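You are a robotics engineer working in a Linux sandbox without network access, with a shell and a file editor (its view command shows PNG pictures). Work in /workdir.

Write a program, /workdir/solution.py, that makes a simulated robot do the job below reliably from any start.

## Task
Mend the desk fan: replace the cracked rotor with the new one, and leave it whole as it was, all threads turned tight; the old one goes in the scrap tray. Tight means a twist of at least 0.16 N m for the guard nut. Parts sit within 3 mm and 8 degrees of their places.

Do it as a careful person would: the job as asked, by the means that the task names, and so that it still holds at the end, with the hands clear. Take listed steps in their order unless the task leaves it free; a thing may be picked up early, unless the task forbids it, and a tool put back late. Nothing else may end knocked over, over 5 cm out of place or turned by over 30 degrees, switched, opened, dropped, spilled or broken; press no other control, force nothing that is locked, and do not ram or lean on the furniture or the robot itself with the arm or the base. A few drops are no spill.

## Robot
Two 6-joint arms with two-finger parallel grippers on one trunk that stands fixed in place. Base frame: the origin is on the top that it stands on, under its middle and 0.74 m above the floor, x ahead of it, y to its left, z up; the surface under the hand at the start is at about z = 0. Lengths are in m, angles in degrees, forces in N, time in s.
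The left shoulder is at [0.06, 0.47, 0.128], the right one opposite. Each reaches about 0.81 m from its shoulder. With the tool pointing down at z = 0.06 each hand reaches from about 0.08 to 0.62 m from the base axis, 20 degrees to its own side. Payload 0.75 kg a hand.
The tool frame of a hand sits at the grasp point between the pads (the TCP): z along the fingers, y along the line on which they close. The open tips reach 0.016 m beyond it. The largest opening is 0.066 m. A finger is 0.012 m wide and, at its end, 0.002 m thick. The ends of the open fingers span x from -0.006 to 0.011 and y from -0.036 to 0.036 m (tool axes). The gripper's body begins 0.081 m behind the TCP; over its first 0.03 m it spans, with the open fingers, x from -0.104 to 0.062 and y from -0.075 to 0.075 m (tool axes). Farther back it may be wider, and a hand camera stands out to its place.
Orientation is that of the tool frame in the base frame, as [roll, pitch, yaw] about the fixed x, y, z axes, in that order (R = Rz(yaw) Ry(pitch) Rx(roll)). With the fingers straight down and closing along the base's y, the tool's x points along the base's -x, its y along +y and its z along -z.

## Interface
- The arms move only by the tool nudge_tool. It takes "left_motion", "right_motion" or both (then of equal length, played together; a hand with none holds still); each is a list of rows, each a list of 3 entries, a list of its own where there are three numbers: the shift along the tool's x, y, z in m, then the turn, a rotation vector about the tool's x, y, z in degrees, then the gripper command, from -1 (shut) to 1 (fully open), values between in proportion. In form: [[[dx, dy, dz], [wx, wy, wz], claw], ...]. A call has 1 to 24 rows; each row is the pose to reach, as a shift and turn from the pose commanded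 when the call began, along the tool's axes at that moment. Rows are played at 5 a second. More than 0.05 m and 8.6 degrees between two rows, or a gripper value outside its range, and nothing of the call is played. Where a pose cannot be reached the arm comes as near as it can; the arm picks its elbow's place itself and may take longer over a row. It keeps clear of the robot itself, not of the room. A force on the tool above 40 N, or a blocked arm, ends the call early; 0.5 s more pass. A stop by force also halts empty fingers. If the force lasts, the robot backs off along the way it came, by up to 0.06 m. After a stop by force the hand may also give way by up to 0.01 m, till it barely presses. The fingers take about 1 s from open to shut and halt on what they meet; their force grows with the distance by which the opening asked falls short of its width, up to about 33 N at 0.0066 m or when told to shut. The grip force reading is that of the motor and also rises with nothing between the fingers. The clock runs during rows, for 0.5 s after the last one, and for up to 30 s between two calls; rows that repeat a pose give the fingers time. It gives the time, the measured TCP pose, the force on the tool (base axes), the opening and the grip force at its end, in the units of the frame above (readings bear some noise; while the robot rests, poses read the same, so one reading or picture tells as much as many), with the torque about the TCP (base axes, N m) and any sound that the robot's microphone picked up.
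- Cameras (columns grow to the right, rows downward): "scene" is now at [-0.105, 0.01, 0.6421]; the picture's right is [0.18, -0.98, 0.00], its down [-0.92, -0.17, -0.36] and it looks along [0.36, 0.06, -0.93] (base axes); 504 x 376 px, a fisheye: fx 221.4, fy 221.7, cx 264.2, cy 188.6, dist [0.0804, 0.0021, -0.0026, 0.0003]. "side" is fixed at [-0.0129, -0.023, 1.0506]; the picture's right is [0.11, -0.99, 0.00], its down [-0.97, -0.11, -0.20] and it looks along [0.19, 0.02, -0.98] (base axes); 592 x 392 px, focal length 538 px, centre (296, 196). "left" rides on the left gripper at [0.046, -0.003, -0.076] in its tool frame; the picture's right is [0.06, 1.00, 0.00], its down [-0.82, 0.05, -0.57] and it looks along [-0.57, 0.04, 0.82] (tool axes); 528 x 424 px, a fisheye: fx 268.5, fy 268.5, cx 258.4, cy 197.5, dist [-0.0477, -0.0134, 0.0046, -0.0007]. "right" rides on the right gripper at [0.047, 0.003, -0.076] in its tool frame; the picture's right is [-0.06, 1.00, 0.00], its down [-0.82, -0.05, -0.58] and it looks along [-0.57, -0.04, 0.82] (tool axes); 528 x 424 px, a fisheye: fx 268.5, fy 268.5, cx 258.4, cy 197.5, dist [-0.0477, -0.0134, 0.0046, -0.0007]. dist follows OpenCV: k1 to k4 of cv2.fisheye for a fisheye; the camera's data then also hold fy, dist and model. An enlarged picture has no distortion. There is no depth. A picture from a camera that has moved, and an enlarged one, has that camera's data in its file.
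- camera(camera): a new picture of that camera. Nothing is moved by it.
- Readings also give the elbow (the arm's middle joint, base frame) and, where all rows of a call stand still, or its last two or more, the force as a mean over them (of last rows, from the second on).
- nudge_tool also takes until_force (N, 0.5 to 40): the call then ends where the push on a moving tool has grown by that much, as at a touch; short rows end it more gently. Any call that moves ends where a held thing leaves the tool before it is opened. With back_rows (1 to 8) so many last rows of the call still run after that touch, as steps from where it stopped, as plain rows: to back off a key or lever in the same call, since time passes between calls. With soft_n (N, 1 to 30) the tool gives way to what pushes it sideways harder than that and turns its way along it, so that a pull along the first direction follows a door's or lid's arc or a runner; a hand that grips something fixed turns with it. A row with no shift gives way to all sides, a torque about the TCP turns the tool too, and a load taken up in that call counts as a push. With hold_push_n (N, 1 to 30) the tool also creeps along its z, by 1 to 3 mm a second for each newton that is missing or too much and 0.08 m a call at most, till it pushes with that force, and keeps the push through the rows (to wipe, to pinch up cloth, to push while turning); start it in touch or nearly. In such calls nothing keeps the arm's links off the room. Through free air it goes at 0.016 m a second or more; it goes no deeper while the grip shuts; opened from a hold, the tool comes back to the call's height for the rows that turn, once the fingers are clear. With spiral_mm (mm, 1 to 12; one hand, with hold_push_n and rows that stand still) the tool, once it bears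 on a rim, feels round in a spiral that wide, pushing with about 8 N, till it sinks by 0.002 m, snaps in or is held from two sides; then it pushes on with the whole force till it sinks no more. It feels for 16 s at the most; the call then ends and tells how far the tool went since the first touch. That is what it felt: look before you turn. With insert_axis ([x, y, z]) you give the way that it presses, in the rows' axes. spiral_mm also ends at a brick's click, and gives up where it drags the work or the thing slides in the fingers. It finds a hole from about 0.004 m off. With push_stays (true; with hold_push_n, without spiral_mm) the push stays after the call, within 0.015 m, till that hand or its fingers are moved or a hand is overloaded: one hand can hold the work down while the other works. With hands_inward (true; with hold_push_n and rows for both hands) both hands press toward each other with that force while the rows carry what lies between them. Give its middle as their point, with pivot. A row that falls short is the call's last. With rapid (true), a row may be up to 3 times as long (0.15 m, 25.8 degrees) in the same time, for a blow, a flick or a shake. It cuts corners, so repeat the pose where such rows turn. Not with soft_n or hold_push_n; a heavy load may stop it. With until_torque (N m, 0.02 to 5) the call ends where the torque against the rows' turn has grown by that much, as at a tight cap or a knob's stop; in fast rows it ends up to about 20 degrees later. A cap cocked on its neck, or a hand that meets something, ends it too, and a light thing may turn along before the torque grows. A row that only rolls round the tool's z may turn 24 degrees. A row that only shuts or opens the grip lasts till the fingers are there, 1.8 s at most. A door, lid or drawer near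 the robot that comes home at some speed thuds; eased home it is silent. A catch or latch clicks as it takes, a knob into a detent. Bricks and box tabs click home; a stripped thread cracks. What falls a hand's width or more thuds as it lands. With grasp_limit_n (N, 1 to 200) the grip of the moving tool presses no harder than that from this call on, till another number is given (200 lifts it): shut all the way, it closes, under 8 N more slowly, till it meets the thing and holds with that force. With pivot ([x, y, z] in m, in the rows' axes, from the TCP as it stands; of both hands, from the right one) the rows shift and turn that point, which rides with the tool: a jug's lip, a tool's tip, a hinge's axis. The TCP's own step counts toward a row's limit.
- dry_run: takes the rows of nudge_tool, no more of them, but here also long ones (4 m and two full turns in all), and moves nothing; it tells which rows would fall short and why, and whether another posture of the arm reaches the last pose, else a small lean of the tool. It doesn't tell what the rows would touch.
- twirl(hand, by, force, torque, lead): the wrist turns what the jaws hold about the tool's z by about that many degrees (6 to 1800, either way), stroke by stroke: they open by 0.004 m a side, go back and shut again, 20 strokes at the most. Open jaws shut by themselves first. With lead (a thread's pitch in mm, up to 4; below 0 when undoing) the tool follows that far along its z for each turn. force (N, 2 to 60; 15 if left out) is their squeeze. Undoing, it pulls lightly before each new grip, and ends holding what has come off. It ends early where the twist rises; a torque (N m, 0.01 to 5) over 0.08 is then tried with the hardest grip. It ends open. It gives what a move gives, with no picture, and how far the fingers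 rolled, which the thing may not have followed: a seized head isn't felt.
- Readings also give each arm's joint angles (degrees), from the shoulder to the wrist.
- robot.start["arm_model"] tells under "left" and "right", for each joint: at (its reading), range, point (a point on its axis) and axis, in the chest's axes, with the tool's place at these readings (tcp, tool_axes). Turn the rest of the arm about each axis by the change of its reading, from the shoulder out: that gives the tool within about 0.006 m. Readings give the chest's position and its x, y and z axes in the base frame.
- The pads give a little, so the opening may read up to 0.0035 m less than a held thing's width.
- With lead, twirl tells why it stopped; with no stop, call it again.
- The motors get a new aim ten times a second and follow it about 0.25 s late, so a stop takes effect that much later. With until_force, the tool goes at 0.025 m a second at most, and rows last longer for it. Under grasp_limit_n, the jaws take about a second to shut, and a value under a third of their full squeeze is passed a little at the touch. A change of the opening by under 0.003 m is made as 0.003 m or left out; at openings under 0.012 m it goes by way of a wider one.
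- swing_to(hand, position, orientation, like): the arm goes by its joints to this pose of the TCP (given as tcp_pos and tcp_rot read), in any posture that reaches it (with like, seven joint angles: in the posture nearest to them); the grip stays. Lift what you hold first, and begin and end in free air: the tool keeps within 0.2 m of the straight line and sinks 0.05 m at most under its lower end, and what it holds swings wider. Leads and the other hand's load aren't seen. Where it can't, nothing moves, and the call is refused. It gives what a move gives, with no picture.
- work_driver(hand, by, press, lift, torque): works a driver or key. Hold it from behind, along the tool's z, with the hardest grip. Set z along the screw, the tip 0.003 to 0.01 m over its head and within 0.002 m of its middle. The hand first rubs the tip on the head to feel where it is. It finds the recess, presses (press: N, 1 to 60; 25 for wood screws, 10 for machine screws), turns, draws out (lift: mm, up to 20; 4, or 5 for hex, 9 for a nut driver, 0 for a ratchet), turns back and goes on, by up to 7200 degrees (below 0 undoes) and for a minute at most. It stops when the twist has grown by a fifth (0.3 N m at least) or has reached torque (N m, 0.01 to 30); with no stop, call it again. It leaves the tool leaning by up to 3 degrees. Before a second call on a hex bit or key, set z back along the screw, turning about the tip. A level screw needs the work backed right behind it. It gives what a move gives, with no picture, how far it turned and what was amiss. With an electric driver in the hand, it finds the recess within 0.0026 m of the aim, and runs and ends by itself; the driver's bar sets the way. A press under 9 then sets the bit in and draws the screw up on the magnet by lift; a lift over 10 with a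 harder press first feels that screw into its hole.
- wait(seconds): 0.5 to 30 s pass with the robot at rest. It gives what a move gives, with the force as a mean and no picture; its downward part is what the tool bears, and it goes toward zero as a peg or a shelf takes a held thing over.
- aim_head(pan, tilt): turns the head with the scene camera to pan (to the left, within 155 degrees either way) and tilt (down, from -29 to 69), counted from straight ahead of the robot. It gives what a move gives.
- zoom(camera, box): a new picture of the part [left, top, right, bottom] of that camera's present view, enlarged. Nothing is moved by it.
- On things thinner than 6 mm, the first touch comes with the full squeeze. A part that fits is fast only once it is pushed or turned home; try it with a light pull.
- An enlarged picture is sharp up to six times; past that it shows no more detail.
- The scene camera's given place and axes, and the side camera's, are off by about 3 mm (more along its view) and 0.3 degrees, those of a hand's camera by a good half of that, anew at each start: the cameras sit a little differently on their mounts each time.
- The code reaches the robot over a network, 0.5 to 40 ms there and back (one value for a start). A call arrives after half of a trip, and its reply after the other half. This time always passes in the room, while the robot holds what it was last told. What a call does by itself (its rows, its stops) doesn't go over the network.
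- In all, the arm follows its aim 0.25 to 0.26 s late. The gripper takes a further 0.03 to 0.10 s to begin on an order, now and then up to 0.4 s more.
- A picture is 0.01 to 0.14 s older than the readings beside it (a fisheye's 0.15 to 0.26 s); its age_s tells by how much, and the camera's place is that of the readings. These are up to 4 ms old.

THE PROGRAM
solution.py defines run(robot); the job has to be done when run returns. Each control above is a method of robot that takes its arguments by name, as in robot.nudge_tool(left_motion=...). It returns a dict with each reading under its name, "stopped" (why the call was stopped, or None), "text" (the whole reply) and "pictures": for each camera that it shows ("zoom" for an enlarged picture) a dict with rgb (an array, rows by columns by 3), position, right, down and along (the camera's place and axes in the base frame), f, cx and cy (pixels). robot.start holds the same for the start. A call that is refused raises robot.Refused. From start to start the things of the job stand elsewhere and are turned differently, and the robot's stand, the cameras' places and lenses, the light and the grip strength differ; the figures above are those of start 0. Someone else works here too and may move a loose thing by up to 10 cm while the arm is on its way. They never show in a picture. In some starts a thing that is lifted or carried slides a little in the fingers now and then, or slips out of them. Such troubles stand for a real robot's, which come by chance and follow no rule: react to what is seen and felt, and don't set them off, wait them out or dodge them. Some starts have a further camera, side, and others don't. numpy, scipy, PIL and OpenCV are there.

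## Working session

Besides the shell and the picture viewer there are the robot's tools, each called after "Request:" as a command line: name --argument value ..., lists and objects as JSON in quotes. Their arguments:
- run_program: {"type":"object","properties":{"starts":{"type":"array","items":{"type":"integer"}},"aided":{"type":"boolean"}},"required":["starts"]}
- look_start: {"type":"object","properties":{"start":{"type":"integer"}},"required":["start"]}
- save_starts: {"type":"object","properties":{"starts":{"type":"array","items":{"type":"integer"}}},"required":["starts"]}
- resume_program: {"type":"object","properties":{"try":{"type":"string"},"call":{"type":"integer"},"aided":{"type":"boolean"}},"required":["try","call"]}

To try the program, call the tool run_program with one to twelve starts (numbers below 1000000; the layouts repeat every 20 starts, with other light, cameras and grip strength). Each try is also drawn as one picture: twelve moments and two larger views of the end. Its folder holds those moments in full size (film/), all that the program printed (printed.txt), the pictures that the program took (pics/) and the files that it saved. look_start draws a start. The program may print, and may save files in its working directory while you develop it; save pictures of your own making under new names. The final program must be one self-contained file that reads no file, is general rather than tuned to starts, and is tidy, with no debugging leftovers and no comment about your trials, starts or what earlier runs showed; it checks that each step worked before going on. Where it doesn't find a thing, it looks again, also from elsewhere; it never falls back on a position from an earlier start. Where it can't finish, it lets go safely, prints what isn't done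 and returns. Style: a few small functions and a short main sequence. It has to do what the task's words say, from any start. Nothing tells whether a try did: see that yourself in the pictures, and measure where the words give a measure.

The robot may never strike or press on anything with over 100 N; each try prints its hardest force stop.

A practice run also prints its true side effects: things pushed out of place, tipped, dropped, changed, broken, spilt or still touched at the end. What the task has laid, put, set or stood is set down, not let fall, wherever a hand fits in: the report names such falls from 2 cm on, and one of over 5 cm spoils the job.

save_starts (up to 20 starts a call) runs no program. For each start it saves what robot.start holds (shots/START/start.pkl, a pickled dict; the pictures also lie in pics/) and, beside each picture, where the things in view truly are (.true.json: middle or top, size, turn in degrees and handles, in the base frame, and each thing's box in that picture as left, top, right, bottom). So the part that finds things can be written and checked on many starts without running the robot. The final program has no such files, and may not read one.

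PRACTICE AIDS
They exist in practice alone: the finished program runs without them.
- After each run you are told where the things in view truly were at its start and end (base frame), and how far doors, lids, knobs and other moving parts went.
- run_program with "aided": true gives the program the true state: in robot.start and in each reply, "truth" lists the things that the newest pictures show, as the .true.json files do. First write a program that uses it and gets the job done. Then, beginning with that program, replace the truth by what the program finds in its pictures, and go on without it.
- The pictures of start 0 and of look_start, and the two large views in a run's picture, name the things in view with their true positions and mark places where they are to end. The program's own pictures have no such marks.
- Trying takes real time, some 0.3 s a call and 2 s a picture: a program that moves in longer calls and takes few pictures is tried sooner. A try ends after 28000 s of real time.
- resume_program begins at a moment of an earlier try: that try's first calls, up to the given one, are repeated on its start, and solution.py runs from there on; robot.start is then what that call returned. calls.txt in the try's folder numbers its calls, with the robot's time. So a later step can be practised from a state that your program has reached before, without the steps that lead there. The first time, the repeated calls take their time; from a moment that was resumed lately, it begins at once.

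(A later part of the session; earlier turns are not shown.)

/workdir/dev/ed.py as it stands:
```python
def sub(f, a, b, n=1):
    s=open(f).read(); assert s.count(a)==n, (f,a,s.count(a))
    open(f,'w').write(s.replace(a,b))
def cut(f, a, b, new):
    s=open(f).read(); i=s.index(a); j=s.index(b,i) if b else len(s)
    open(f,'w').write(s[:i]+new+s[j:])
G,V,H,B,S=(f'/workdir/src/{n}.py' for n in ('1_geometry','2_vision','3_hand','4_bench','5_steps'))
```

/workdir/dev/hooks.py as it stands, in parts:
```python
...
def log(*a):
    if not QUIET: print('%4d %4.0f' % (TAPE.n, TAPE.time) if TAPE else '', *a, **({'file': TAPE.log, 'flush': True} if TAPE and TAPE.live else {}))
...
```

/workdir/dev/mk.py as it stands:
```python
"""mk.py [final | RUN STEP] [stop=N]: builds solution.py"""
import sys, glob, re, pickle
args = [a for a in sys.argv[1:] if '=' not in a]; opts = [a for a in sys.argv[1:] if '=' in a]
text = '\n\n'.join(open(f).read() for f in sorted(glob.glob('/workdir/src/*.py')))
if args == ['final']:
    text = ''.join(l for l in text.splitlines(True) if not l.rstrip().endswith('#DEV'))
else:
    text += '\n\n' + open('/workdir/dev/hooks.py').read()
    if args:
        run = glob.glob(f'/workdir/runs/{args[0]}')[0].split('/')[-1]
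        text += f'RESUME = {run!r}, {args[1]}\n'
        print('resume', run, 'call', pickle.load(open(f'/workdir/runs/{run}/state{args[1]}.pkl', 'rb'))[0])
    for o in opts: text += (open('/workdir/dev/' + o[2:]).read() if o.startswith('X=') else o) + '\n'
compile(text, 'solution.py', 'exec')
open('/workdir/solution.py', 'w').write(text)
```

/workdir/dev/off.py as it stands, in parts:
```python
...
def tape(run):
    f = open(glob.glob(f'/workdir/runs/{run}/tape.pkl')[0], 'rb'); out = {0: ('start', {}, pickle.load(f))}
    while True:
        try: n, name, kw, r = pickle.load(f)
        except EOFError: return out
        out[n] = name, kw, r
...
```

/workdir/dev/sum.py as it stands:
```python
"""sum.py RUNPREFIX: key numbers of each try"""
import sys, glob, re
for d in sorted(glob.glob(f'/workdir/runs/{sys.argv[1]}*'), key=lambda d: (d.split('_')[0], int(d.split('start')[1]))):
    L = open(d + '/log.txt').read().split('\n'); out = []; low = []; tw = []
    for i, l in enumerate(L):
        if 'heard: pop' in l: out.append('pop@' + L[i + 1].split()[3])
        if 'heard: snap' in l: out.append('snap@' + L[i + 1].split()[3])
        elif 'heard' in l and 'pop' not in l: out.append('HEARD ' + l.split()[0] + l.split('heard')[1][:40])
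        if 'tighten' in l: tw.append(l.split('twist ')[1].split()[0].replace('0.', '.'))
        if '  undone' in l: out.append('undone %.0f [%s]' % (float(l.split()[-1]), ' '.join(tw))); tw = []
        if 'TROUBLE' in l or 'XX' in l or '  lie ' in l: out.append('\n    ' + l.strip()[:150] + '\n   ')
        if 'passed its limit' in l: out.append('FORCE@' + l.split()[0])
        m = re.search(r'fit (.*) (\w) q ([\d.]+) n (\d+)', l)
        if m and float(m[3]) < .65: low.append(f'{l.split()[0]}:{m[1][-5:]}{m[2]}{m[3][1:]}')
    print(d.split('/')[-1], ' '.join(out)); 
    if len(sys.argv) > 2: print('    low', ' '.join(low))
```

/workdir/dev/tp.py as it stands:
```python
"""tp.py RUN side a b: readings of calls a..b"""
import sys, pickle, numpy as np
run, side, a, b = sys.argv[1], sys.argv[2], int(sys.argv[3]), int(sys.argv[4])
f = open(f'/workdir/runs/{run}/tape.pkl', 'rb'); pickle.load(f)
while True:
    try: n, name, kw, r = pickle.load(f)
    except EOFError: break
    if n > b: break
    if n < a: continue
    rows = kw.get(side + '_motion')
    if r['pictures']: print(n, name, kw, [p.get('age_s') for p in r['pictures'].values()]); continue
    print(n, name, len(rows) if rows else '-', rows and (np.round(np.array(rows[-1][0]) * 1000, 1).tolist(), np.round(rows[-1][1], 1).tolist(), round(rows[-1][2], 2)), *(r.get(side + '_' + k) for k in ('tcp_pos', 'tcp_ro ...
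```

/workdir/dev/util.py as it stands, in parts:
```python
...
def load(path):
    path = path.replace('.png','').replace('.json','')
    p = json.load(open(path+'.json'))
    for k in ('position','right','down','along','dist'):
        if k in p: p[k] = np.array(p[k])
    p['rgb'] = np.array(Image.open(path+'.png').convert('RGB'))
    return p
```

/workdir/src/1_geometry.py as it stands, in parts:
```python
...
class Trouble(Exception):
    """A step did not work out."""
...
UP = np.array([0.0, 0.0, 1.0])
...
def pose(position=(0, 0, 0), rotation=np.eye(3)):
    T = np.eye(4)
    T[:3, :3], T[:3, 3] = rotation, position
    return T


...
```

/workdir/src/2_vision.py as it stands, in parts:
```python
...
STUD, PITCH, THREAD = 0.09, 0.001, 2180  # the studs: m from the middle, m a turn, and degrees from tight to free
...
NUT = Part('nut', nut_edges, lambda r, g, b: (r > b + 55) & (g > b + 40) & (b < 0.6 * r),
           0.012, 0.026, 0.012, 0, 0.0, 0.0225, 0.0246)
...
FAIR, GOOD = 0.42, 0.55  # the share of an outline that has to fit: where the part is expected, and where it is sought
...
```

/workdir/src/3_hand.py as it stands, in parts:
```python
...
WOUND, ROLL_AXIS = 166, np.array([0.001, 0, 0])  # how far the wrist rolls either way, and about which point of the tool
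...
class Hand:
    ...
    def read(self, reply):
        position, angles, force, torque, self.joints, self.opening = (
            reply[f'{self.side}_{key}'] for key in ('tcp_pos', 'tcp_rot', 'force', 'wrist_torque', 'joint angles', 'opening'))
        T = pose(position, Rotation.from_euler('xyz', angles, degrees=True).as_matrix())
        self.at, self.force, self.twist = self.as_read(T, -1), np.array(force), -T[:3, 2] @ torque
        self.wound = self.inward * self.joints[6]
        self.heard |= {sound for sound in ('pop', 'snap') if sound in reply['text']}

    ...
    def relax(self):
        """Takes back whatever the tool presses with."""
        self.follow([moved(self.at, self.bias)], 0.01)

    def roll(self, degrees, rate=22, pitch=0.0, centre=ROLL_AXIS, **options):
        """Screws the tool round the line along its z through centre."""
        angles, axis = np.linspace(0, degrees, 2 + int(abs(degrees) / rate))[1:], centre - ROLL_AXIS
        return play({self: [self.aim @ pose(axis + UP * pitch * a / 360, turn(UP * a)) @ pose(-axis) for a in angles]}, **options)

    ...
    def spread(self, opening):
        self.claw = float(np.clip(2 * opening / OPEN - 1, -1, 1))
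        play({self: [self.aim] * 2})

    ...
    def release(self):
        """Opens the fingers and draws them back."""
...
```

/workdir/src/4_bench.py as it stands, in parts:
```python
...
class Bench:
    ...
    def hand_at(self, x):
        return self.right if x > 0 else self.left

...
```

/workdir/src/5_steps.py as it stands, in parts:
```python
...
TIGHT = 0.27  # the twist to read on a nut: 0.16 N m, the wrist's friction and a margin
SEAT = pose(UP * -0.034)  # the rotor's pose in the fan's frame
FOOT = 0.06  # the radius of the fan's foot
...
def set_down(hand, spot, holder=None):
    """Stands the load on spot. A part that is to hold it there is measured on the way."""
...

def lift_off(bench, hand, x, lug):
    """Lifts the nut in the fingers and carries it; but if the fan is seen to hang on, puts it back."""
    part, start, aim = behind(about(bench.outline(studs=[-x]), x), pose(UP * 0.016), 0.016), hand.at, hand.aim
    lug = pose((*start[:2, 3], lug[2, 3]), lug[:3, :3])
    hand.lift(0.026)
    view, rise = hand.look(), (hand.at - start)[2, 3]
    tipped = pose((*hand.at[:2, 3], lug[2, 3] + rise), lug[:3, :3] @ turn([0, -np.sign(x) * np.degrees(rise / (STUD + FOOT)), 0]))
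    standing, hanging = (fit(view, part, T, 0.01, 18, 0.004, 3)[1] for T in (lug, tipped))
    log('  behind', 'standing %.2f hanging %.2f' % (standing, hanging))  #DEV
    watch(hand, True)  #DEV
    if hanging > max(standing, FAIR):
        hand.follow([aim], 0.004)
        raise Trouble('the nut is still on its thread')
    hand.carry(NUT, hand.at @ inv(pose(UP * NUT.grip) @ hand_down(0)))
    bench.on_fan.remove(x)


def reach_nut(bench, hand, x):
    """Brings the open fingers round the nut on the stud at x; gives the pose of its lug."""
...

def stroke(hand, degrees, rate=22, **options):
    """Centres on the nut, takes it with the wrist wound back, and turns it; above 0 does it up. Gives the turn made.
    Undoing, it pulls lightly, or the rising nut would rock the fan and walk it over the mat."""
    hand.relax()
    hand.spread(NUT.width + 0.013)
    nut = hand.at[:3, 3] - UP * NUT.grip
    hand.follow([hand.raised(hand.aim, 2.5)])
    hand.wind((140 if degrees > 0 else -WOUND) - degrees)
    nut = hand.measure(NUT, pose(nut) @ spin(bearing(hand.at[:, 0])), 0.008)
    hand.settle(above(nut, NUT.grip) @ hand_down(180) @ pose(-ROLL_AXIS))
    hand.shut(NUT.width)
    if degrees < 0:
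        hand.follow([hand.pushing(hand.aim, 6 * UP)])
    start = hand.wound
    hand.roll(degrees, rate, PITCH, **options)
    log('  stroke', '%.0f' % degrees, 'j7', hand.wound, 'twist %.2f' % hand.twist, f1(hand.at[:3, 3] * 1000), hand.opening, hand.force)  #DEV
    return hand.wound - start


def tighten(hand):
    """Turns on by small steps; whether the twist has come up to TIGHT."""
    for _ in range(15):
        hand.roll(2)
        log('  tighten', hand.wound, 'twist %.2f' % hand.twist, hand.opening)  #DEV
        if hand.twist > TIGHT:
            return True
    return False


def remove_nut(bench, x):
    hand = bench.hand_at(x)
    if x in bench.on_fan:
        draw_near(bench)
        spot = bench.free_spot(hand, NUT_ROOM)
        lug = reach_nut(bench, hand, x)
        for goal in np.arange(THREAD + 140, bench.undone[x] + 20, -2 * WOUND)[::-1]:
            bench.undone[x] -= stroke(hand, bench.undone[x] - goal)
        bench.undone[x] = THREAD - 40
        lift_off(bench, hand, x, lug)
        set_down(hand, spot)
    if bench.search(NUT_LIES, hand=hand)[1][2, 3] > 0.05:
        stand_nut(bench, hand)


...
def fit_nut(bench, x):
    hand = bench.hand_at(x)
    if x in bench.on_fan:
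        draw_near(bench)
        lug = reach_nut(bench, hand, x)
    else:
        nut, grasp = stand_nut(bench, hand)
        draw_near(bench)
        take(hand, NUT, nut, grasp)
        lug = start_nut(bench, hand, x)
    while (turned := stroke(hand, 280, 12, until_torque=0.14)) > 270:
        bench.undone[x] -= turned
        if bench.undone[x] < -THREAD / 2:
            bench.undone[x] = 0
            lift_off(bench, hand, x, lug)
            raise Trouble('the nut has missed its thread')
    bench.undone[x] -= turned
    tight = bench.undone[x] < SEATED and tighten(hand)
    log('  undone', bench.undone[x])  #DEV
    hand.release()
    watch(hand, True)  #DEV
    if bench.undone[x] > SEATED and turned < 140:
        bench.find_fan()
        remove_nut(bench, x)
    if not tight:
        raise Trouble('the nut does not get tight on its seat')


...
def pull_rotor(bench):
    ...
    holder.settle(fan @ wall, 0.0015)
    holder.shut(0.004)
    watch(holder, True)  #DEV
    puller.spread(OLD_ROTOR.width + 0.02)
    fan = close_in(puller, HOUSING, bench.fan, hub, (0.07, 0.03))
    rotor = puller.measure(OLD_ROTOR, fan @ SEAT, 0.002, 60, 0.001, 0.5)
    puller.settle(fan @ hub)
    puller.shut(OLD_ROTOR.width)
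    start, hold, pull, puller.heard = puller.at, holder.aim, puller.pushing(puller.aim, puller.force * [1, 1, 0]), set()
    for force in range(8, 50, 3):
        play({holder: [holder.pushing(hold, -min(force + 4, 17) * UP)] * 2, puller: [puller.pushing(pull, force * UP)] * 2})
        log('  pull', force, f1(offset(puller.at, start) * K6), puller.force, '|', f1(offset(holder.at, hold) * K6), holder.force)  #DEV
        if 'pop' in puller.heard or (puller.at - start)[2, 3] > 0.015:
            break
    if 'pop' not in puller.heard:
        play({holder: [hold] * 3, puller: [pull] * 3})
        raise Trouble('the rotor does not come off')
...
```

```bash
cd /workdir && python3 dev/tp.py 061_start82 left 310 318 | cut -c1-250; python3 dev/tp.py 061_start82 right 313 316 | cut -c1-250; python3 dev/tp.py 056_start77 left 313 318 | cut -c1-250;  python3 dev/tp.py 056_start77 right 314 318 | cut -c1-250; for d in runs/06[01]*; do echo $d $(grep "  pull " $d/log.txt | head -1 | cut -c10-200) // $(grep "  pull " $d/log.txt | tail -2 | head -1| cut -c10-120); done
```

```text
310 nudge_tool 9 ([-1.4, 0.5, -2.5], [-0.3, -0.2, -0.0], 0.59) [0.2936, -0.0637, 0.1241] [-178.1, 22.9, 63.9] [0.7, 1.2, 5.1] [0.41, 0.13, -0.14] 0.0522 0.0 j7 -59.4 
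311 camera {'camera': 'left'} [0.166]
312 camera {'camera': 'left'} [0.176]
313 nudge_tool 8 ([10.8, -1.8, 26.6], [-0.1, -0.2, -0.0], 0.59) [0.2916, -0.0636, 0.0954] [-178.1, 23.0, 64.0] [-2.2, 3.4, 3.0] [-0.06, 0.04, 0.07] 0.0522 0.0 j7 -61.2 
314 nudge_tool 2 ([-0.0, -0.0, 0.0], [-0.0, -0.0, -0.0], -1.0) [0.2894, -0.063, 0.0946] [-178.0, 23.0, 63.7] [8.8, -13.7, 13.0] [0.55, 0.25, -0.34] 0.0324 32.6 j7 -61.4 
315 nudge_tool 2 ([-16.5, 15.4, -26.3], [-4.7, -3.6, 0.5], -1.0) [0.2914, -0.0656, 0.0948] [-178.5, 23.3, 63.5] [-2.4, 3.7, -1.1] [-0.35, -0.3, 0.31] 0.0326 33.5 j7 -61.6 stopped in row 2 (left hand): the force on the tool passed i
316 nudge_tool 2 ([-2.6, -0.2, -4.2], [-0.5, -0.4, 0.1], -1.0) [0.2913, -0.0654, 0.0948] [-178.5, 23.3, 63.6] [9.9, -13.5, 4.2] [0.13, 0.21, -0.06] 0.0326 33.2 j7 -61.5 
317 nudge_tool 2 ([0.0, 0.0, -0.0], [0.0, 0.0, -0.0], 0.41) [0.2914, -0.0657, 0.0948] [-178.6, 23.4, 63.6] [10.8, -16.0, 2.4] [0.28, 0.18, -0.19] 0.0464 0.1 j7 -61.5 
318 nudge_tool 2 ([-3.0, 0.1, -6.3], [-0.5, -0.4, 0.2], 0.41) [0.2912, -0.0659, 0.095] [-178.6, 23.4, 63.6] [4.0, -7.0, -3.7] [-0.1, -0.27, 0.05] 0.0464 0.1 j7 -61.5 
313 nudge_tool - None [0.2193, -0.0913, 0.0998] [-175.6, -43.0, 87.8] [1.5, -1.5, 5.7] [-0.24, 0.09, -0.03] 0.004 32.8 j7 98.1 
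314 nudge_tool - None [0.2193, -0.0913, 0.0997] [-175.6, -43.0, 87.8] [2.3, -1.3, 6.2] [-0.23, 0.11, -0.01] 0.004 33.5 j7 98.1 
315 nudge_tool 2 ([-18.3, -2.7, 10.1], [1.2, -2.7, 0.2], -1.0) [0.2209, -0.0918, 0.0999] [-174.3, -43.0, 85.6] [1.8, -0.4, 1.0] [-0.32, 0.02, -0.16] 0.004 32.8 j7 99.3 stopped in row 2 (left hand): the force on the tool passed i
316 nudge_tool - None [0.2209, -0.0918, 0.0999] [-174.2, -43.0, 85.5] [0.5, 0.3, 0.8] [-0.41, 0.01, -0.17] 0.004 33.3 j7 99.3 
313 camera {'camera': 'left'} [0.239]
314 nudge_tool 8 ([12.2, -1.9, 25.0], [-0.0, -0.1, 0.0], 0.59) [0.3233, -0.047, 0.0928] [178.0, 24.9, 90.7] [-5.6, 11.1, 2.2] [-0.31, -0.06, 0.02] 0.0521 0.0 j7 -35.1 
315 nudge_tool 2 ([0.0, -0.0, -0.0], [0.0, 0.0, -0.0], -1.0) [0.3227, -0.0478, 0.0935] [177.9, 25.1, 90.6] [6.1, -6.2, 12.2] [0.44, 0.33, -0.08] 0.0323 32.8 j7 -35.1 
316 nudge_tool 2 ([-18.4, 12.5, -22.4], [-2.5, -3.9, 0.1], -1.0) [0.3228, -0.0481, 0.0937] [177.7, 25.1, 90.1] [-18.2, 24.2, -13.8] [0.13, 0.05, -0.01] 0.0323 33.0 j7 -35.5 
317 nudge_tool 2 ([-5.9, 1.4, -6.5], [-0.4, -1.0, 0.1], -1.0) [0.3236, -0.0492, 0.0942] [177.5, 25.2, 89.6] [3.1, -5.9, 1.3] [0.11, -0.1, 0.05] 0.0323 32.9 j7 -36.0 stopped in row 2 (left hand): the force on the tool passed i
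318 nudge_tool 2 ([-3.1, -0.4, -2.7], [-0.2, -0.4, 0.2], -1.0) [0.3234, -0.0491, 0.0941] [177.5, 25.1, 89.8] [-3.1, 8.8, -5.4] [-0.49, -0.08, 0.06] 0.0323 33.5 j7 -35.7 
314 nudge_tool - None [0.2626, -0.0893, 0.0869] [178.6, -38.4, 126.6] [-3.4, -6.5, 4.7] [-0.04, -0.17, -0.37] 0.004 32.9 j7 74.6 
315 nudge_tool - None [0.2626, -0.0893, 0.0869] [178.4, -38.3, 127.0] [-2.8, -5.9, 5.0] [-0.05, -0.08, -0.2] 0.004 32.9 j7 74.4 
316 nudge_tool 2 ([-15.7, -6.6, 12.8], [2.1, -1.7, 1.0], -1.0) [0.2625, -0.0892, 0.0869] [178.7, -38.5, 126.5] [2.2, -2.4, 22.7] [0.03, 0.27, -0.02] 0.004 33.0 j7 74.6 
317 nudge_tool 2 ([-3.9, -1.5, 3.4], [0.5, -0.4, 0.2], -1.0) [0.2628, -0.0898, 0.0865] [179.3, -38.5, 125.4] [0.4, 0.5, -0.6] [-0.13, -0.06, -0.13] 0.004 33.6 j7 75.3 stopped in row 2 (left hand): the force on the tool passed i
318 nudge_tool - None [0.2628, -0.0898, 0.0865] [179.3, -38.5, 125.4] [-1.3, -0.4, 0.4] [-0.18, -0.25, -0.36] 0.004 33.5 j7 75.3 
runs/060_start64 pull 8 [0.1 0.1 0.0 0.0 0.0 -0.1] [-1.1 2.8 -6.5] | [0.7 -2.4 -3.2 -0.6 0.5 -0.2] [-1.1 -5.8 24. ] // pull 11 [0.2 0.0 0.1 0.0 -0.1 -0.2] [ 3.7 -4.4 -6.8] | [0.7 -2.4 -3.2 -0.6 0.6 -0.2] [ 2.8 -0.8 30.7]
runs/060_start76 pull 8 [0.0 0.2 0.0 0.1 0.0 0.1] [ 0.6 -0.5 -9.3] | [1.9 -2.2 -3.8 -0.4 0.3 -0.4] [11. 6.5 27.6] // pull 14 [-0.4 0.4 0.4 0.2 0.2 0.2] [ 1.8 -1.8 -11.2] | [1.8 -2.2 -3.8 -0.2 0.2 -0.1] [ 2.7 -3.2 32.5]
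runs/060_start81 pull 8 [-0.2 -0.1 0.2 -0.0 -0.0 0.1] [ -1.1 7.6 -10.6] | [1.5 -1.2 -4.3 -0.5 0.4 -0.6] [-3.8 -5. 22.4] // pull 14 [-0.4 -1.5 1.9 -0.1 0.0 -0.0] [ -4. 12.7 -23.3] | [1.7 -2.8 -4.6 -0.8 0.3 -0.5] [ -7.5 -14.2 29.6
runs/060_start87 pull 8 [0.0 0.1 0.0 0.1 -0.0 0.1] [-0.8 -0.7 -1.2] | [0.7 -1.9 -1.7 -0.5 0.4 -0.6] [-2.9 -6.2 21.4] // pull 14 [-0.4 0.3 0.2 0.3 0.1 -0.0] [-11.9 15.8 -19.2] | [0.5 -2.0 -1.7 -0.3 0.4 -0.3] [ 5.3 -1.7 38.4]
runs/060_start97 pull 8 [-0.2 0.0 0.1 0.0 -0.1 -0.1] [ 3. -3.7 -5.3] | [0.2 -1.2 -2.3 -0.5 0.4 -0.3] [-1.8 -5.1 23.6] // pull 14 [-1.3 0.7 0.8 0.5 0.0 -0.3] [ 0.3 -0.6 -11. ] | [-0.2 -1.4 -2.4 -0.4 0.2 0.2] [-1.8 -7.3 31.9]
runs/060_start98 pull 8 [-0.1 0.4 0.0 0.1 -0.0 -0.2] [ 4.3 -5.4 -4.7] | [3.0 -2.5 -2.5 -0.3 0.2 -0.4] [ 1.7 -4.5 22.3] // pull 23 [-2.5 1.0 2.3 0.4 0.2 -1.0] [ 3.4 -3.7 -20.4] | [0.6 -2.4 -3.2 -0.6 0.3 -0.2] [ -4.1 -10.3 28.2]
runs/061_start37 pull 8 [-0.4 0.0 0.0 0.1 -0.2 0.1] [-3.8 6.6 -8.2] | [0.3 -2.5 -2.9 -0.5 0.5 -0.5] [ 0.6 -3.6 25.4] // pull 11 [-0.8 0.1 0.3 0.2 -0.1 0.0] [-11.5 17.5 -17.8] | [0.1 -2.6 -2.9 -0.6 0.6 -0.4] [-2.4 -8. 30.2]
runs/061_start56 pull 8 [0.0 0.4 -0.1 0.1 0.2 -0.0] [ 1.3 -6. -8.5] | [0.6 -2.1 -5.1 -0.8 0.4 -0.2] [ 0.6 -2.6 25. ] // pull 14 [-0.1 0.5 0.3 0.1 0.2 -0.2] [ -0.5 -3.3 -15.6] | [0.6 -2.0 -5.1 -0.7 0.4 -0.0] [ -6.9 -10.8 28. ]
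runs/061_start64 //
runs/061_start79 pull 8 [0.0 0.2 0.0 -0.0 0.0 0.0] [ -0.9 -0.6 -11.8] | [0.8 -0.6 -1.8 -0.4 0.3 -0.5] [ 3. -0.1 23.9] // pull 14 [-0.2 0.4 0.1 0.2 0.1 0.0] [ 0. -0.7 -19.8] | [1.0 -0.4 -1.9 -0.1 0.3 -0.2] [ 3. 2.3 32.2]
runs/061_start80 pull 8 [0.1 0.2 0.2 0.1 -0.0 0.1] [ 0.1 2.6 -6.8] | [1.2 -1.3 -2.2 -0.4 0.2 -0.3] [ 1. -2.2 21.9] // pull 17 [-0.4 -0.1 0.9 0.2 -0.1 -0.1] [ -1.5 4.1 -17.6] | [0.8 -1.3 -2.4 -0.3 0.2 -0.2] [ 0.2 -5.5 31.6]
runs/061_start82 pull 8 [-0.9 3.0 1.2 0.5 0.4 -0.2] [ 17.2 -29. 1.9] | [0.2 -1.5 -1.7 -0.1 -0.3 0.6] [ 0.1 -3.1 21.2] // pull 23 [-4.6 4.6 5.4 1.2 0.9 -1.1] [ -6.9 13. -24.2] | [-3.6 -1.1 -2.5 -0.3 -0.4 1.8] [-3.6 -0.5 28.8]
runs/061_start87 pull 8 [0.0 0.4 0.0 0.2 0.0 -0.0] [-3.8 5.8 -9.6] | [1.1 -1.7 -2.0 -0.4 0.4 -0.2] [-1.8 -5.5 22.7] // pull 11 [-0.1 0.3 0.0 0.2 -0.0 -0.1] [ -3.3 4.2 -12.2] | [1.1 -1.7 -2.0 -0.4 0.4 -0.3] [ 0.2 -3.7 30.8]
runs/061_start97 pull 8 [-0.2 -0.3 -0.1 -0.0 -0.0 -0.1] [-2.9 2. -6.7] | [0.8 -1.5 -1.7 -0.2 0.5 -0.5] [ 0.6 -3.5 24.8] // pull 11 [-0.4 -0.2 0.1 0.1 0.0 -0.2] [-2.7 4. -9.8] | [0.6 -1.5 -1.7 -0.2 0.5 -0.5] [ 4.1 -1.6 31.3]
```

```bash
cd /workdir && cat > dev/e_pull.py <<'E'
import glob, re, pickle, numpy as np
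rows=[]
for d in sorted(glob.glob('/workdir/runs/05[3-9]*')+glob.glob('/workdir/runs/06*')):
    try: L=open(d+'/log.txt').read().split('\n')
    except: continue
    ns=[int(l.split()[0]) for l in L if '  pull 8 ' in l]
    if not ns: continue
    f=open(d+'/tape.pkl','rb'); pickle.load(f); R={}
    while True:
        try: n,name,kw,r=pickle.load(f)
        except EOFError: break
        if n in (ns[0]-1,ns[0],ns[0]+1): R[n]=r
        if n>ns[0]: break
    a,b,c=(R[ns[0]+i] for i in (-1,0,1))
    p=np.array(a['left_tcp_pos'][:2])-[.06,.47]; u=p/np.linalg.norm(p); v=np.array([-u[1],u[0]])
    rows.append([np.linalg.norm(p)]+[np.dot(r['left_force'][:2],w) for w in (u,v) for r in (a,b,c)])
rows=np.array(rows); np.set_printoptions(precision=2,suppress=True,linewidth=200)
print(rows[np.argsort(rows[:,1])][::2])
for i in (1,4): print(np.polyfit(rows[:,i],rows[:,i+1],1), np.polyfit(rows[:,i],rows[:,i+2],1), rows[:,i].std(), rows[:,i+1].std())
E
timeout 500 python3 dev/e_pull.py
```

```text
[[  0.58 -23.77  33.46   2.32  -2.74   4.19   1.06]
 [  0.58 -12.88   3.25   0.9   -0.64   0.46  -0.85]
 [  0.56 -11.32   0.4   -4.38   1.13  -1.01  -1.3 ]
 [  0.51 -10.09   2.92   4.82   0.01   0.44   0.71]
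 [  0.46  -9.83   2.4   -3.4    0.32  -0.09  -1.9 ]
 [  0.53  -9.3    2.24   1.07  -0.46   0.66   0.13]
 [  0.52  -8.91   5.15   9.89   0.86  -0.6   -0.44]
 [  0.54  -8.53  -7.64   1.34  -0.5   -2.36   0.25]
 [  0.53  -7.83  -8.15  -3.09  -1.21  -0.62  -0.39]
 [  0.58  -7.66 -19.   -26.14  -2.37  -0.66  -1.07]
 [  0.59  -7.47  -9.39   3.67   0.72  -2.23  -0.49]
 [  0.51  -7.1   10.76   3.27  -0.58   0.31   1.31]
 [  0.59  -4.99  -9.71 -15.92   0.65  -1.25  -1.81]
 [  0.51  -4.41  -1.44   0.65   0.72  -0.76  -0.55]
 [  0.51  -4.14  -0.4    0.33  -1.26   0.49   2.17]
 [  0.52  -3.53  -6.63  -4.53  -0.6    1.25   1.67]
 [  0.58  -3.3   -3.1   -4.79   0.79  -1.67  -0.58]
 [  0.58  -2.94 -13.05 -22.62   1.28  -3.77  -3.59]
 [  0.58  -2.77  -7.61 -20.82  -0.14  -0.35  -2.2 ]
 [  0.54  -1.74   0.27 -18.25   0.09  -1.03  -3.16]
 [  0.53  -1.51  -3.59  -9.4    0.99  -2.43  -1.28]
 [  0.51  -1.1   -1.61  -0.68   0.18  -0.06  -0.71]
 [  0.5   -0.85 -12.98 -12.98   0.32  -0.35  -1.58]
 [  0.46  -0.39  -0.91 -13.77  -0.82   0.42  -0.91]
 [  0.54   0.31 -18.56  -6.53  -0.27  -0.86  -1.64]
 [  0.55   0.98 -18.52 -18.79  -0.99  -0.24  -0.34]
 [  0.58   8.29 -29.82   6.66   2.63  -5.28   0.1 ]]
[-1.25 -8.86] [-0.71 -7.59] 5.181589391533369 9.322169511640649
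[-1.1  -0.51] [-0.59 -0.49] 0.9786934388519981 1.5090610691124329
```

```bash
cd /workdir && cp -r src bak/src061 && python3 - <<'E'
exec(open('dev/ed.py').read())
sub(S, '''SEAT = pose(UP * -0.034)''', '''CLAMPED = 0.19  # a nut that takes more twist than this has not left its seat yet
FREE = THREAD + 140  # how far a nut is undone before it is lifted
SEAT = pose(UP * -0.034)''')
sub(S, '''"""Lifts the nut in the fingers and carries it; but if the fan is seen to hang on, puts it back."""''',
 '''"""Lifts the nut in the fingers and carries it, if the fan is seen to stay behind; else puts it back."""''')
sub(S, '''    if hanging > max(standing, FAIR):
''', '''    if standing < max(hanging, 0.5):
''')
sub(S, '''def stroke(hand, degrees, rate=22, **options):
    """Centres on the nut, takes it with the wrist wound back, and turns it; above 0 does it up. Gives the turn made.
    Undoing, it pulls lightly, or the rising nut would rock the fan and walk it over the mat."""
    hand.relax()
''', '''def stroke(bench, x, degrees, rate=22, **options):
    """Centres on the nut at x, takes it with the wrist wound back, and turns it; above 0 does it up. Gives the turn
    made. Undoing, it pulls lightly, or the rising nut would rock the fan and walk it over the mat."""
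    hand = bench.hand_at(x)
    hand.relax()
''')
sub(S, '''    hand.roll(degrees, rate, PITCH, **options)
    log('  stroke\'''', '''    try:
        hand.roll(degrees, rate, PITCH, **options)
    finally:
        bench.undone[x] = 0 if hand.twist < -CLAMPED else bench.undone[x] - (hand.wound - start)
    log('  stroke\'''')
sub(S, '''hand.opening, hand.force)  #DEV
    return hand.wound - start
''', '''hand.opening, hand.force)  #DEV
    if hand.opening < NUT.width - 0.002:
        raise Trouble('the nut slides out of the fingers')
    return hand.wound - start
''')
cut(S, '''        for goal in np.arange(THREAD + 140''', '''        lift_off(bench, hand, x, lug)
        set_down(hand, spot)''', '''        unscrew(bench, x)
''')
sub(S, '''def remove_nut(bench, x):
''', '''def unscrew(bench, x):
    """Turns the nut off its thread, ending on a full stroke. If it is to be tried again, it gets two strokes more."""
    for _ in range(16):
        stroke(bench, x, -20 - (FREE - 20 - bench.undone[x]) % (2 * WOUND))
        if bench.undone[x] > FREE - 20:
            bench.undone[x] = FREE - 4 * WOUND
            return
    raise Trouble('the nut does not come loose')


def remove_nut(bench, x):
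''')
sub(S, '''    while (turned := stroke(hand, 280, 12, until_torque=0.14)) > 270:
        bench.undone[x] -= turned
''', '''    while (turned := stroke(bench, x, 280, 12, until_torque=0.14)) > 270:
''')
sub(S, '''    bench.undone[x] -= turned
    tight''', '''    tight''')
sub(S, '''puller.force * [1, 1, 0]), set()''', '''puller.force * [0.5, 0.5, 0]), set()''')
E
grep -n "undone" src/*.py
```

```text
src/4_bench.py:16:        self.undone = {-STUD: 0, STUD: 0}
src/4_bench.py:20:        return PITCH * np.clip(self.undone[x], 0, THREAD) / 360
src/5_steps.py:6:FREE = THREAD + 140  # how far a nut is undone before it is lifted
src/5_steps.py:207:        bench.undone[x] = 0 if hand.twist < -CLAMPED else bench.undone[x] - (hand.wound - start)
src/5_steps.py:227:        stroke(bench, x, -20 - (FREE - 20 - bench.undone[x]) % (2 * WOUND))
src/5_steps.py:228:        if bench.undone[x] > FREE - 20:
src/5_steps.py:229:            bench.undone[x] = FREE - 4 * WOUND
src/5_steps.py:314:    bench.undone[x] = THREAD - 2 * WOUND
src/5_steps.py:330:        if bench.undone[x] < -THREAD / 2:
src/5_steps.py:331:            bench.undone[x] = 0
src/5_steps.py:334:    tight = bench.undone[x] < SEATED and tighten(hand)
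src/5_steps.py:335:    log('  undone', bench.undone[x])  #DEV
src/5_steps.py:338:    if bench.undone[x] > SEATED and turned < 140:
```

```bash
cd /workdir && python3 - <<'E'
exec(open('dev/ed.py').read())
sub(S, '''        stroke(bench, x, -20 - (FREE - 20 - bench.undone[x]) % (2 * WOUND))
''', '''        stroke(bench, x, -min(20 + (FREE - 20 - bench.undone[x]) % (2 * WOUND), 2 * WOUND))
''')
E
grep -h "  stroke 280" runs/05[3-9]*/log.txt runs/06*/log.txt | awk '{for(i=1;i<=NF;i++) if ($i=="twist") print $(i+1)}' | sort -n | uniq -c | head -5; python3 dev/mk.py
```

```text
      2 -0.41
      1 -0.40
      4 -0.39
      3 -0.38
      2 -0.37
```

Request:
run_program --starts '[64,82,77]' --aided true

```text
start 64: the program ran to its end; ended at 1082 s after 724 calls; force stops 0; side effects: none; picture: runs/062_start64/film.png
truly, at the start (base frame, m): desk fan middle [0.343, -0.041, 0.053], turned -76.0 degrees; fan guard middle [0.343, -0.041, 0.104], turned -76.0 degrees; new rotor middle [0.203, -0.321, 0.014], turned -124.0 degrees; guard nut middle [0.322, 0.046, 0.106], turned -76.0 degrees; guard nut middle [0.364, -0.129, 0.106], turned -76.0 degrees; cracked rotor middle [0.342, -0.043, 0.078], turned -76.0 degrees; scrap tray top [0.194, 0.219, 0.004], turned -109.0 degrees; scrap tray middle [0.194, 0.219, 0.015], turned -109.0 degrees; leaflet middle [0.587, -0.12, 0.133], turned -93.0 degrees
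truly, at the end (base frame, m): desk fan middle [0.342, -0.04, 0.053], turned -68.0 degrees; fan guard middle [0.342, -0.04, 0.103], turned -69.0 degrees; new rotor middle [0.34, -0.041, 0.078], turned -115.0 degrees; guard nut middle [0.309, 0.043, 0.107], turned 18.0 degrees; guard nut middle [0.375, -0.124, 0.106], turned -85.0 degrees; cracked rotor middle [0.193, 0.213, 0.018], turned -106.0 degrees; scrap tray top [0.194, 0.219, 0.004], turned -109.0 degrees; scrap tray middle [0.194, 0.219, 0.015], turned -109.0 degrees; leaflet middle [0.587, -0.12, 0.133], turned -93.0 degrees
The fan is mended.

start 82: the program ran to its end; ended at 1081 s after 718 calls; force stops 0; side effects: none; picture: runs/062_start82/film.png
truly, at the start (base frame, m): desk fan middle [0.278, -0.084, 0.053], turned -112.0 degrees; fan guard middle [0.278, -0.084, 0.104], turned -112.0 degrees; new rotor middle [0.443, -0.346, 0.014], turned -153.0 degrees; guard nut middle [0.312, -0.001, 0.106], turned -112.0 degrees; guard nut middle [0.244, -0.168, 0.106], turned -112.0 degrees; cracked rotor middle [0.276, -0.085, 0.078], turned -112.0 degrees; scrap tray top [0.21, 0.25, 0.004], turned -99.0 degrees; leaflet middle [0.529, -0.003, 0.133], turned -91.0 degrees; scrap tray middle [0.21, 0.25, 0.015], turned -99.0 degrees
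truly, at the end (base frame, m): desk fan middle [0.284, -0.077, 0.053], turned -115.0 degrees; fan guard middle [0.285, -0.077, 0.104], turned -115.0 degrees; new rotor middle [0.282, -0.079, 0.078], turned -109.0 degrees; guard nut middle [0.322, 0.004, 0.107], turned 79.0 degrees; guard nut middle [0.246, -0.159, 0.107], turned 22.0 degrees; cracked rotor middle [0.208, 0.246, 0.018], turned -3.0 degrees; scrap tray top [0.211, 0.248, 0.004], turned -98.0 degrees; scrap tray middle [0.211, 0.248, 0.015], turned -98.0 degrees
The fan is mended.

start 77: the program ran to its end; ended at 1061 s after 711 calls; force stops 0; side effects: none; picture: runs/062_start77/film.png
truly, at the start (base frame, m): desk fan middle [0.318, -0.048, 0.053], turned -87.0 degrees; fan guard middle [0.318, -0.048, 0.104], turned -87.0 degrees; new rotor middle [0.217, -0.305, 0.014], turned 129.0 degrees; guard nut middle [0.314, 0.042, 0.106], turned -87.0 degrees; guard nut middle [0.322, -0.138, 0.106], turned -87.0 degrees; cracked rotor middle [0.317, -0.05, 0.078], turned -87.0 degrees; scrap tray top [0.162, 0.221, 0.004], turned -120.0 degrees; leaflet middle [0.563, -0.071, 0.133], turned -88.0 degrees; scrap tray middle [0.162, 0.221, 0.015], turned -120.0 degrees
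truly, at the end (base frame, m): desk fan middle [0.323, -0.043, 0.053], turned -88.0 degrees; fan guard middle [0.324, -0.042, 0.104], turned -88.0 degrees; new rotor middle [0.323, -0.04, 0.078], turned 136.0 degrees; guard nut middle [0.32, 0.047, 0.107], turned 52.0 degrees; guard nut middle [0.326, -0.132, 0.107], turned 59.0 degrees; cracked rotor middle [0.161, 0.221, 0.018], turned -153.0 degrees; scrap tray top [0.162, 0.22, 0.004], turned -120.0 degrees; scrap tray middle [0.162, 0.22, 0.015], turned -120.0 degrees
The fan is mended.
```

```bash
cd /workdir; grep -H "  stroke 280" runs/05[3-9]*/log.txt runs/06*/log.txt | awk '{for(i=1;i<=NF;i++) if ($i=="twist" && $(i+1) < -0.1) print}' | cut -c1-150 | awk -F: '{print $1}' | sort | uniq -c; grep "  stroke 280\|tighten\|  undone" runs/062_start64/log.txt | cut -c1-120 | head -24; python3 dev/sum.py 062; grep -h "  pull 8" runs/062*/log.txt | cut -c1-140
```

```text
      2 runs/053_start21/log.txt
      2 runs/053_start24/log.txt
      2 runs/053_start25/log.txt
      2 runs/053_start29/log.txt
      2 runs/053_start31/log.txt
      2 runs/053_start32/log.txt
      2 runs/053_start33/log.txt
      2 runs/053_start34/log.txt
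      2 runs/053_start35/log.txt
      2 runs/053_start36/log.txt
      2 runs/053_start38/log.txt
      2 runs/053_start41/log.txt
      2 runs/055_start44/log.txt
      2 runs/055_start47/log.txt
      1 runs/055_start50/log.txt
      1 runs/055_start57/log.txt
      2 runs/056_start60/log.txt
      2 runs/056_start61/log.txt
      1 runs/056_start62/log.txt
      2 runs/056_start65/log.txt
      1 runs/056_start67/log.txt
      2 runs/056_start70/log.txt
      1 runs/057_start83/log.txt
      1 runs/057_start84/log.txt
      2 runs/057_start88/log.txt
      1 runs/057_start89/log.txt
      2 runs/057_start91/log.txt
      2 runs/057_start92/log.txt
      2 runs/058_start84/log.txt
      2 runs/058_start88/log.txt
      2 runs/058_start89/log.txt
      2 runs/058_start91/log.txt
      2 runs/059_start93/log.txt
      2 runs/059_start94/log.txt
      2 runs/059_start96/log.txt
      2 runs/060_start64/log.txt
      2 runs/060_start76/log.txt
      2 runs/060_start81/log.txt
      2 runs/060_start87/log.txt
      2 runs/060_start97/log.txt
      2 runs/060_start98/log.txt
      2 runs/061_start37/log.txt
      2 runs/061_start56/log.txt
      2 runs/061_start79/log.txt
      2 runs/061_start80/log.txt
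      2 runs/061_start82/log.txt
      2 runs/061_start87/log.txt
      2 runs/061_start97/log.txt
      2 runs/062_start64/log.txt
      2 runs/062_start77/log.txt
      2 runs/062_start82/log.txt
 532  768   stroke 280 j7 139.7 twist 0.08 [377.7 -128.1 127.0] 0.0247 [10.6 12.6 -0.1]
 545  794   stroke 280 j7 139.6 twist 0.05 [377.9 -128.0 122.4] 0.0241 [1.7 0.8 7. ]
 555  812   stroke 280 j7 139.9 twist 0.09 [377.5 -129.1 122.0] 0.0247 [-5.3 -6.7  3.3]
 563  826   stroke 280 j7 139.0 twist 0.04 [377.4 -127.9 124.9] 0.0247 [10.9 13.7 -0.3]
 572  842   stroke 280 j7 139.6 twist 0.02 [378.3 -128.5 121.8] 0.0241 [ 5.8  5.4 10. ]
 583  863   stroke 280 j7 139.7 twist 0.01 [377.9 -129.9 119.0] 0.0247 [ 6.8  8.3 14.4]
 591  876   stroke 280 j7 21.1 twist -0.38 [377.3 -129.3 122.0] 0.0242 [3.6 5.2 1.3]
 592  876   tighten 21.0 twist 0.00 0.0241
 593  877   tighten 21.8 twist 0.36 0.0242
 593  877   undone 0
 652  963   stroke 280 j7 139.7 twist 0.04 [309.1 38.7 123.6] 0.0241 [-1.8  2.7  3.2]
 661  981   stroke 280 j7 139.5 twist 0.06 [308.5 39.0 124.0] 0.0247 [-4.2  8.2  1. ]
 670  997   stroke 280 j7 139.7 twist 0.03 [308.6 39.5 123.8] 0.0248 [-1.   1.7  4.2]
 679 1014   stroke 280 j7 139.7 twist 0.03 [308.2 40.0 124.5] 0.0241 [-11.1  18.   -0.5]
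 689 1032   stroke 280 j7 140.0 twist 0.06 [307.9 40.0 123.3] 0.0247 [ 3.4 -7.3  9.6]
 700 1053   stroke 280 j7 139.6 twist 0.04 [307.1 40.3 120.3] 0.0248 [-0.5  0.9  4.5]
 708 1065   stroke 280 j7 25.8 twist -0.35 [305.0 40.2 123.5] 0.0241 [-8.  11.  -0.7]
 709 1066   tighten 26.0 twist 0.04 0.0241
 710 1066   tighten 27.0 twist 0.28 0.0241
 710 1066   undone 0
062_start64 pop@14 snap@9 
    489  699   lie 0 [316.3 -271.7 0.0] ('right', 0, 0)
    undone 0 [.00 .36] 
    610  895   lie 0 [363.4 171.6 0.0] ('left', 0, 0)
    undone 0 [.04 .28]
062_start77 pop@26 snap@9 
    473  673   lie 0 [333.2 -361.1 0.0] ('right', 0, 0)
    undone 0 [.22 .27] 
    590  864   lie 0 [361.2 270.4 0.0] ('left', 0, 0)
    undone 0 [.05 .25 .26 .31]
062_start82 pop@20 snap@6 
    476  682   lie 0 [306.5 -315.7 0.0] ('right', 0, 0)
    undone 0 [.07 .37] 
    595  880   lie 0 [153.0 82.4 0.0] ('left', 0, 0)
    undone 13 [.15 .22 .24 .24 .25 .29]
 321  478   pull 8 [-0.4 0.1 0.5 0.4 -0.2 0.1] [-11.   16.8 -12.1] | [0.5 -2.2 -3.6 -0.4 0.4 -0.1] [ 6.   1.3 28.1]
 309  459   pull 8 [-0.4 0.4 0.5 0.3 0.2 0.1] [-3.7  5.2 -8.7] | [0.3 -1.9 -2.6 -0.4 0.3 -0.2] [-2.3 -4.8 22.7]
 311  462   pull 8 [0.0 0.0 -0.1 0.0 0.1 -0.0] [-10.   18.7 -10.1] | [0.9 -0.8 -2.3 -0.3 0.3 -0.5] [-3.9 -7.  19.3]
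```

```bash
cd /workdir && python3 - <<'E'
exec(open('dev/ed.py').read())
sub(S, '''        bench.undone[x] = 0 if hand.twist < -CLAMPED else bench.undone[x] - (hand.wound - start)
''', '''        bench.undone[x] -= hand.wound - start
''')
sub(S, '''2 * WOUND))
        if bench.undone[x] > FREE - 20:
''', '''2 * WOUND))
        if bench.hand_at(x).twist < -CLAMPED:
            bench.undone[x] = 0
        if bench.undone[x] > FREE - 20:
''')
E
cat > dev/e_relax.py <<'E'
import glob, re, pickle, numpy as np, sys
from scipy.spatial.transform import Rotation
for d in sorted(sum((glob.glob('/workdir/runs/'+a+'*') for a in sys.argv[1:]), [])):
    L=open(d+'/log.txt').read().split('\n')
    ns=[int(l.split()[0]) for l in L if '  undone' in l]
    f=open(d+'/tape.pkl','rb'); pickle.load(f); R={}
    while True:
        try: n,name,kw,r=pickle.load(f)
        except EOFError: break
        if any(-3<=n-m<=2 for m in ns) and not r.get('pictures'): R[n]=kw,r
    out=[]
    for m in ns:
        side='left' if 'left_motion' in R[m][0] else 'right'; s=[]
        for n in range(m-3,m+3):
            if n not in R: continue
            r=R[n][1]; z=Rotation.from_euler('xyz',r[side+'_tcp_rot'],degrees=True).as_matrix()[:,2]
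            s.append(('*' if n==m else '')+'%.2f@%.1f'%(-z@r[side+'_wrist_torque'], abs(r[side+'_joint angles'][6])))
        out.append(' '.join(s))
    print(d.split('/')[-1], ' | '.join(out))
E
timeout 550 python3 dev/e_relax.py 060 061 062
```

```text
060_start64 0.00@140.2 -0.28@72.8 0.15@72.9 *0.36@74.2 -0.19@73.9 -0.04@73.1 | -0.01@139.7 -0.31@32.5 0.10@32.4 *0.38@33.4 -0.16@32.3 -0.04@31.9
060_start76 0.22@15.7 0.26@17.8 0.22@19.5 *0.29@21.4 -0.13@21.2 -0.05@20.4 | 0.02@139.9 -0.29@29.3 0.14@28.9 *0.35@30.2 -0.30@29.9 0.02@28.7
060_start81 0.20@28.3 0.23@30.5 0.26@31.9 *0.33@34.0 -0.24@33.9 -0.04@33.4 | -0.02@140.0 -0.32@32.5 0.23@32.1 *0.37@33.4 -0.32@33.3 -0.07@32.0
060_start87 0.05@139.9 -0.35@66.3 0.11@65.9 *0.33@67.3 -0.32@67.3 -0.06@66.3 | 0.00@139.5 0.02@139.5 -0.30@36.4 *0.28@36.3 -0.25@36.2 0.03@36.2
060_start97 0.02@139.8 -0.25@42.7 0.26@42.7 *0.32@44.1 -0.18@44.0 -0.00@43.2 | -0.01@140.2 -0.33@29.0 0.02@29.0 *0.27@30.6 -0.19@30.1 0.01@29.6
060_start98 -0.01@139.4 -0.37@22.0 0.12@21.5 *0.27@22.8 -0.31@22.1 0.01@21.0 | 0.01@139.9 0.04@139.9 -0.39@29.8 *0.29@29.2 -0.23@28.7 0.00@28.7
061_start37 0.00@139.3 -0.39@25.4 0.03@25.0 *0.28@26.0 -0.40@25.3 -0.02@24.0 | -0.36@18.6 -0.06@18.8 0.19@19.9 *0.29@21.9 -0.31@21.4 -0.03@20.3
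061_start56 0.03@140.3 -0.21@22.1 0.22@21.4 *0.30@23.2 -0.10@22.2 -0.04@21.9 | 0.14@24.7 0.21@26.5 0.23@28.3 *0.32@30.0 -0.16@29.3 -0.05@28.2
061_start64 
061_start79 -0.10@23.0 0.17@24.1 0.23@25.7 *0.28@27.8 -0.41@27.4 0.00@25.9 | -0.00@139.6 -0.33@111.3 0.17@111.1 *0.38@111.9 -0.29@111.8 -0.06@111.0
061_start80 0.02@140.1 -0.32@31.9 0.22@31.7 *0.39@33.2 -0.25@32.6 -0.05@31.7 | 0.01@139.5 -0.34@31.5 0.15@31.3 *0.32@32.5 -0.32@31.8 -0.02@31.2
061_start82 0.02@139.6 -0.32@29.7 0.10@29.4 *0.39@30.5 -0.27@29.9 0.03@28.5 | 0.02@139.5 -0.02@139.5 -0.26@27.5 *0.30@27.4 -0.24@27.0 -0.02@26.3
061_start87 0.01@139.4 -0.38@26.4 0.17@26.3 *0.31@27.4 -0.37@26.8 0.02@25.5 | -0.17@18.2 0.21@17.9 0.24@20.0 *0.28@21.7 -0.18@21.2 -0.00@21.2
061_start97 -0.05@139.8 -0.39@26.3 0.09@26.1 *0.33@27.1 -0.37@27.0 -0.07@25.4 | -0.22@21.6 0.10@21.6 0.26@23.3 *0.31@25.0 -0.19@25.0 -0.02@24.2
062_start64 0.02@139.8 -0.38@21.1 0.00@21.0 *0.36@21.8 -0.46@21.5 -0.04@20.1 | -0.03@139.7 -0.35@25.8 0.04@26.0 *0.28@27.0 -0.29@26.9 -0.03@25.8
062_start77 0.02@139.9 -0.25@21.3 0.22@21.2 *0.27@22.8 -0.24@22.7 -0.09@22.1 | 0.05@22.0 0.25@22.9 0.26@25.3 *0.31@26.7 -0.29@26.3 0.01@24.9
062_start82 0.02@140.0 -0.36@20.0 0.07@19.7 *0.37@20.9 -0.27@20.6 -0.05@19.4 | 0.24@22.0 0.24@23.6 0.25@25.5 *0.29@27.7 -0.23@27.6 0.00@27.6
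```

```bash
cd /workdir && python3 - <<'E'
exec(open('dev/ed.py').read())
sub(S, '''    """Turns on by small steps; whether the twist has come up to TIGHT."""''',
 '''    """Turns on by small steps; whether the twist comes up to TIGHT. The fingers open at that twist, so that the wrist
    cannot turn the nut back."""''')
sub(S, '''        if hand.twist > TIGHT:
            return True
''', '''        if hand.twist > TIGHT:
            hand.spread(NUT.width + 0.014)
            return True
''')
E
cat dev/x_drop.py | head -40
```

```text
import random
DROPS, SHIFT, DROP_PARTS = 1, 0.6, None
X = {}
_set_down, _travel, _free_spot, _restore = set_down, Hand.travel, Bench.free_spot, restore
def restore(bench):
    random.seed(str(TAPE.start['left_tcp_pos']) + str(TAPE.start['left_force']))
    X.update(bench=bench, carries=0, last=None, shifted=0)
    X['drop'] = set(random.sample(range(8) if DROP_PARTS is None else DROP_PARTS, DROPS))
    return _restore(bench)
def set_down(hand, spot, holder=None):
    name, bench = hand.load.name, X['bench']
    if not holder and random.random() < SHIFT and X.get('mat') is not None and X['shifted'] < 3:
        X['shifted'] += 1
        for _ in range(200):
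            a, r = random.uniform(0, 6.28), random.uniform(0.05, 0.1)
            new = pose((r * np.cos(a), r * np.sin(a), 0)) @ spot
            i = np.unravel_index(np.argmin(distances(new[:, 3])), TABLE.shape[:2])
            if X['mat'][i] > (0.115 if hand.load.size > BROAD else 0.035) and 0.22 < hand.reach(new) < 0.56 and apart(new, bench.fan) > 0.19 and norm(new[:2, 3]) > 0.15:
                log('XX shifted', name, f1(spot[:3, 3] * 1000), f1(new[:3, 3] * 1000))
                return _set_down(hand, new)
    _set_down(hand, spot, holder)
def free_spot(self, hand, radius, helper=None):
    mat = cv2.morphologyEx(plan_view(self.scene(), is_mat, 0), cv2.MORPH_CLOSE, np.ones((3, 3)))
    X['mat'] = cv2.distanceTransform(np.ascontiguousarray(mat), cv2.DIST_L2, 5) * CELL
    return _free_spot(self, hand, radius, helper)
Bench.free_spot = free_spot
def travel(self, T):
    if self.load:
        X['carries'] += 1
        if X['carries'] - 1 in X['drop']:
            def follow(poses, step=0.035):
                del self.follow
                path = [T for A, B in zip([self.aim] + poses, poses) for T in between(A, B, 0.02)]
                play({self: path[:random.choice([random.randint(1, 4), len(path), random.randint(1, len(path))])]})
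                log('XX drop', self.load.name, f1(self.at[:3, 3] * 1000))
                self.spread(self.opening + 0.008); self.spread(0)
                TAPE.wait(seconds=1); self.park(); X['bench'].scene()
                log('XX lies', [(t['name'][-5:], t['centre'], t['tilt']) for t in TAPE.truth if 'centre' in t and self.load.name in t['name'] and 'goal' not in t['name']])
                raise Trouble('dropped for practice')
            self.follow = follow
```

```bash
cd /workdir && cat > dev/x_tight.py <<'E'
def gauge(bench, x):
    hand = bench.hand_at(x)
    reach_nut(bench, hand, x)
    stroke(bench, x, 0.01)
    hand.relax()
    out, j0 = [], hand.wound
    for i in range(40):
        hand.roll(-0.3 if i < 24 else -3)
        out.append('%.2f@%.1f' % (hand.twist, hand.wound - j0))
    log('GAUGE', x, ' '.join(out))
    bench.undone[x] -= hand.wound - j0
    hand.spread(NUT.width + 0.014); hand.release()
STEPS = (('gauge', gauge, STUD),) + STEPS + (('gauge', gauge, STUD), ('gauge', gauge, -STUD))
E
python3 dev/mk.py X=x_tight.py
```

```text
(no output)
```

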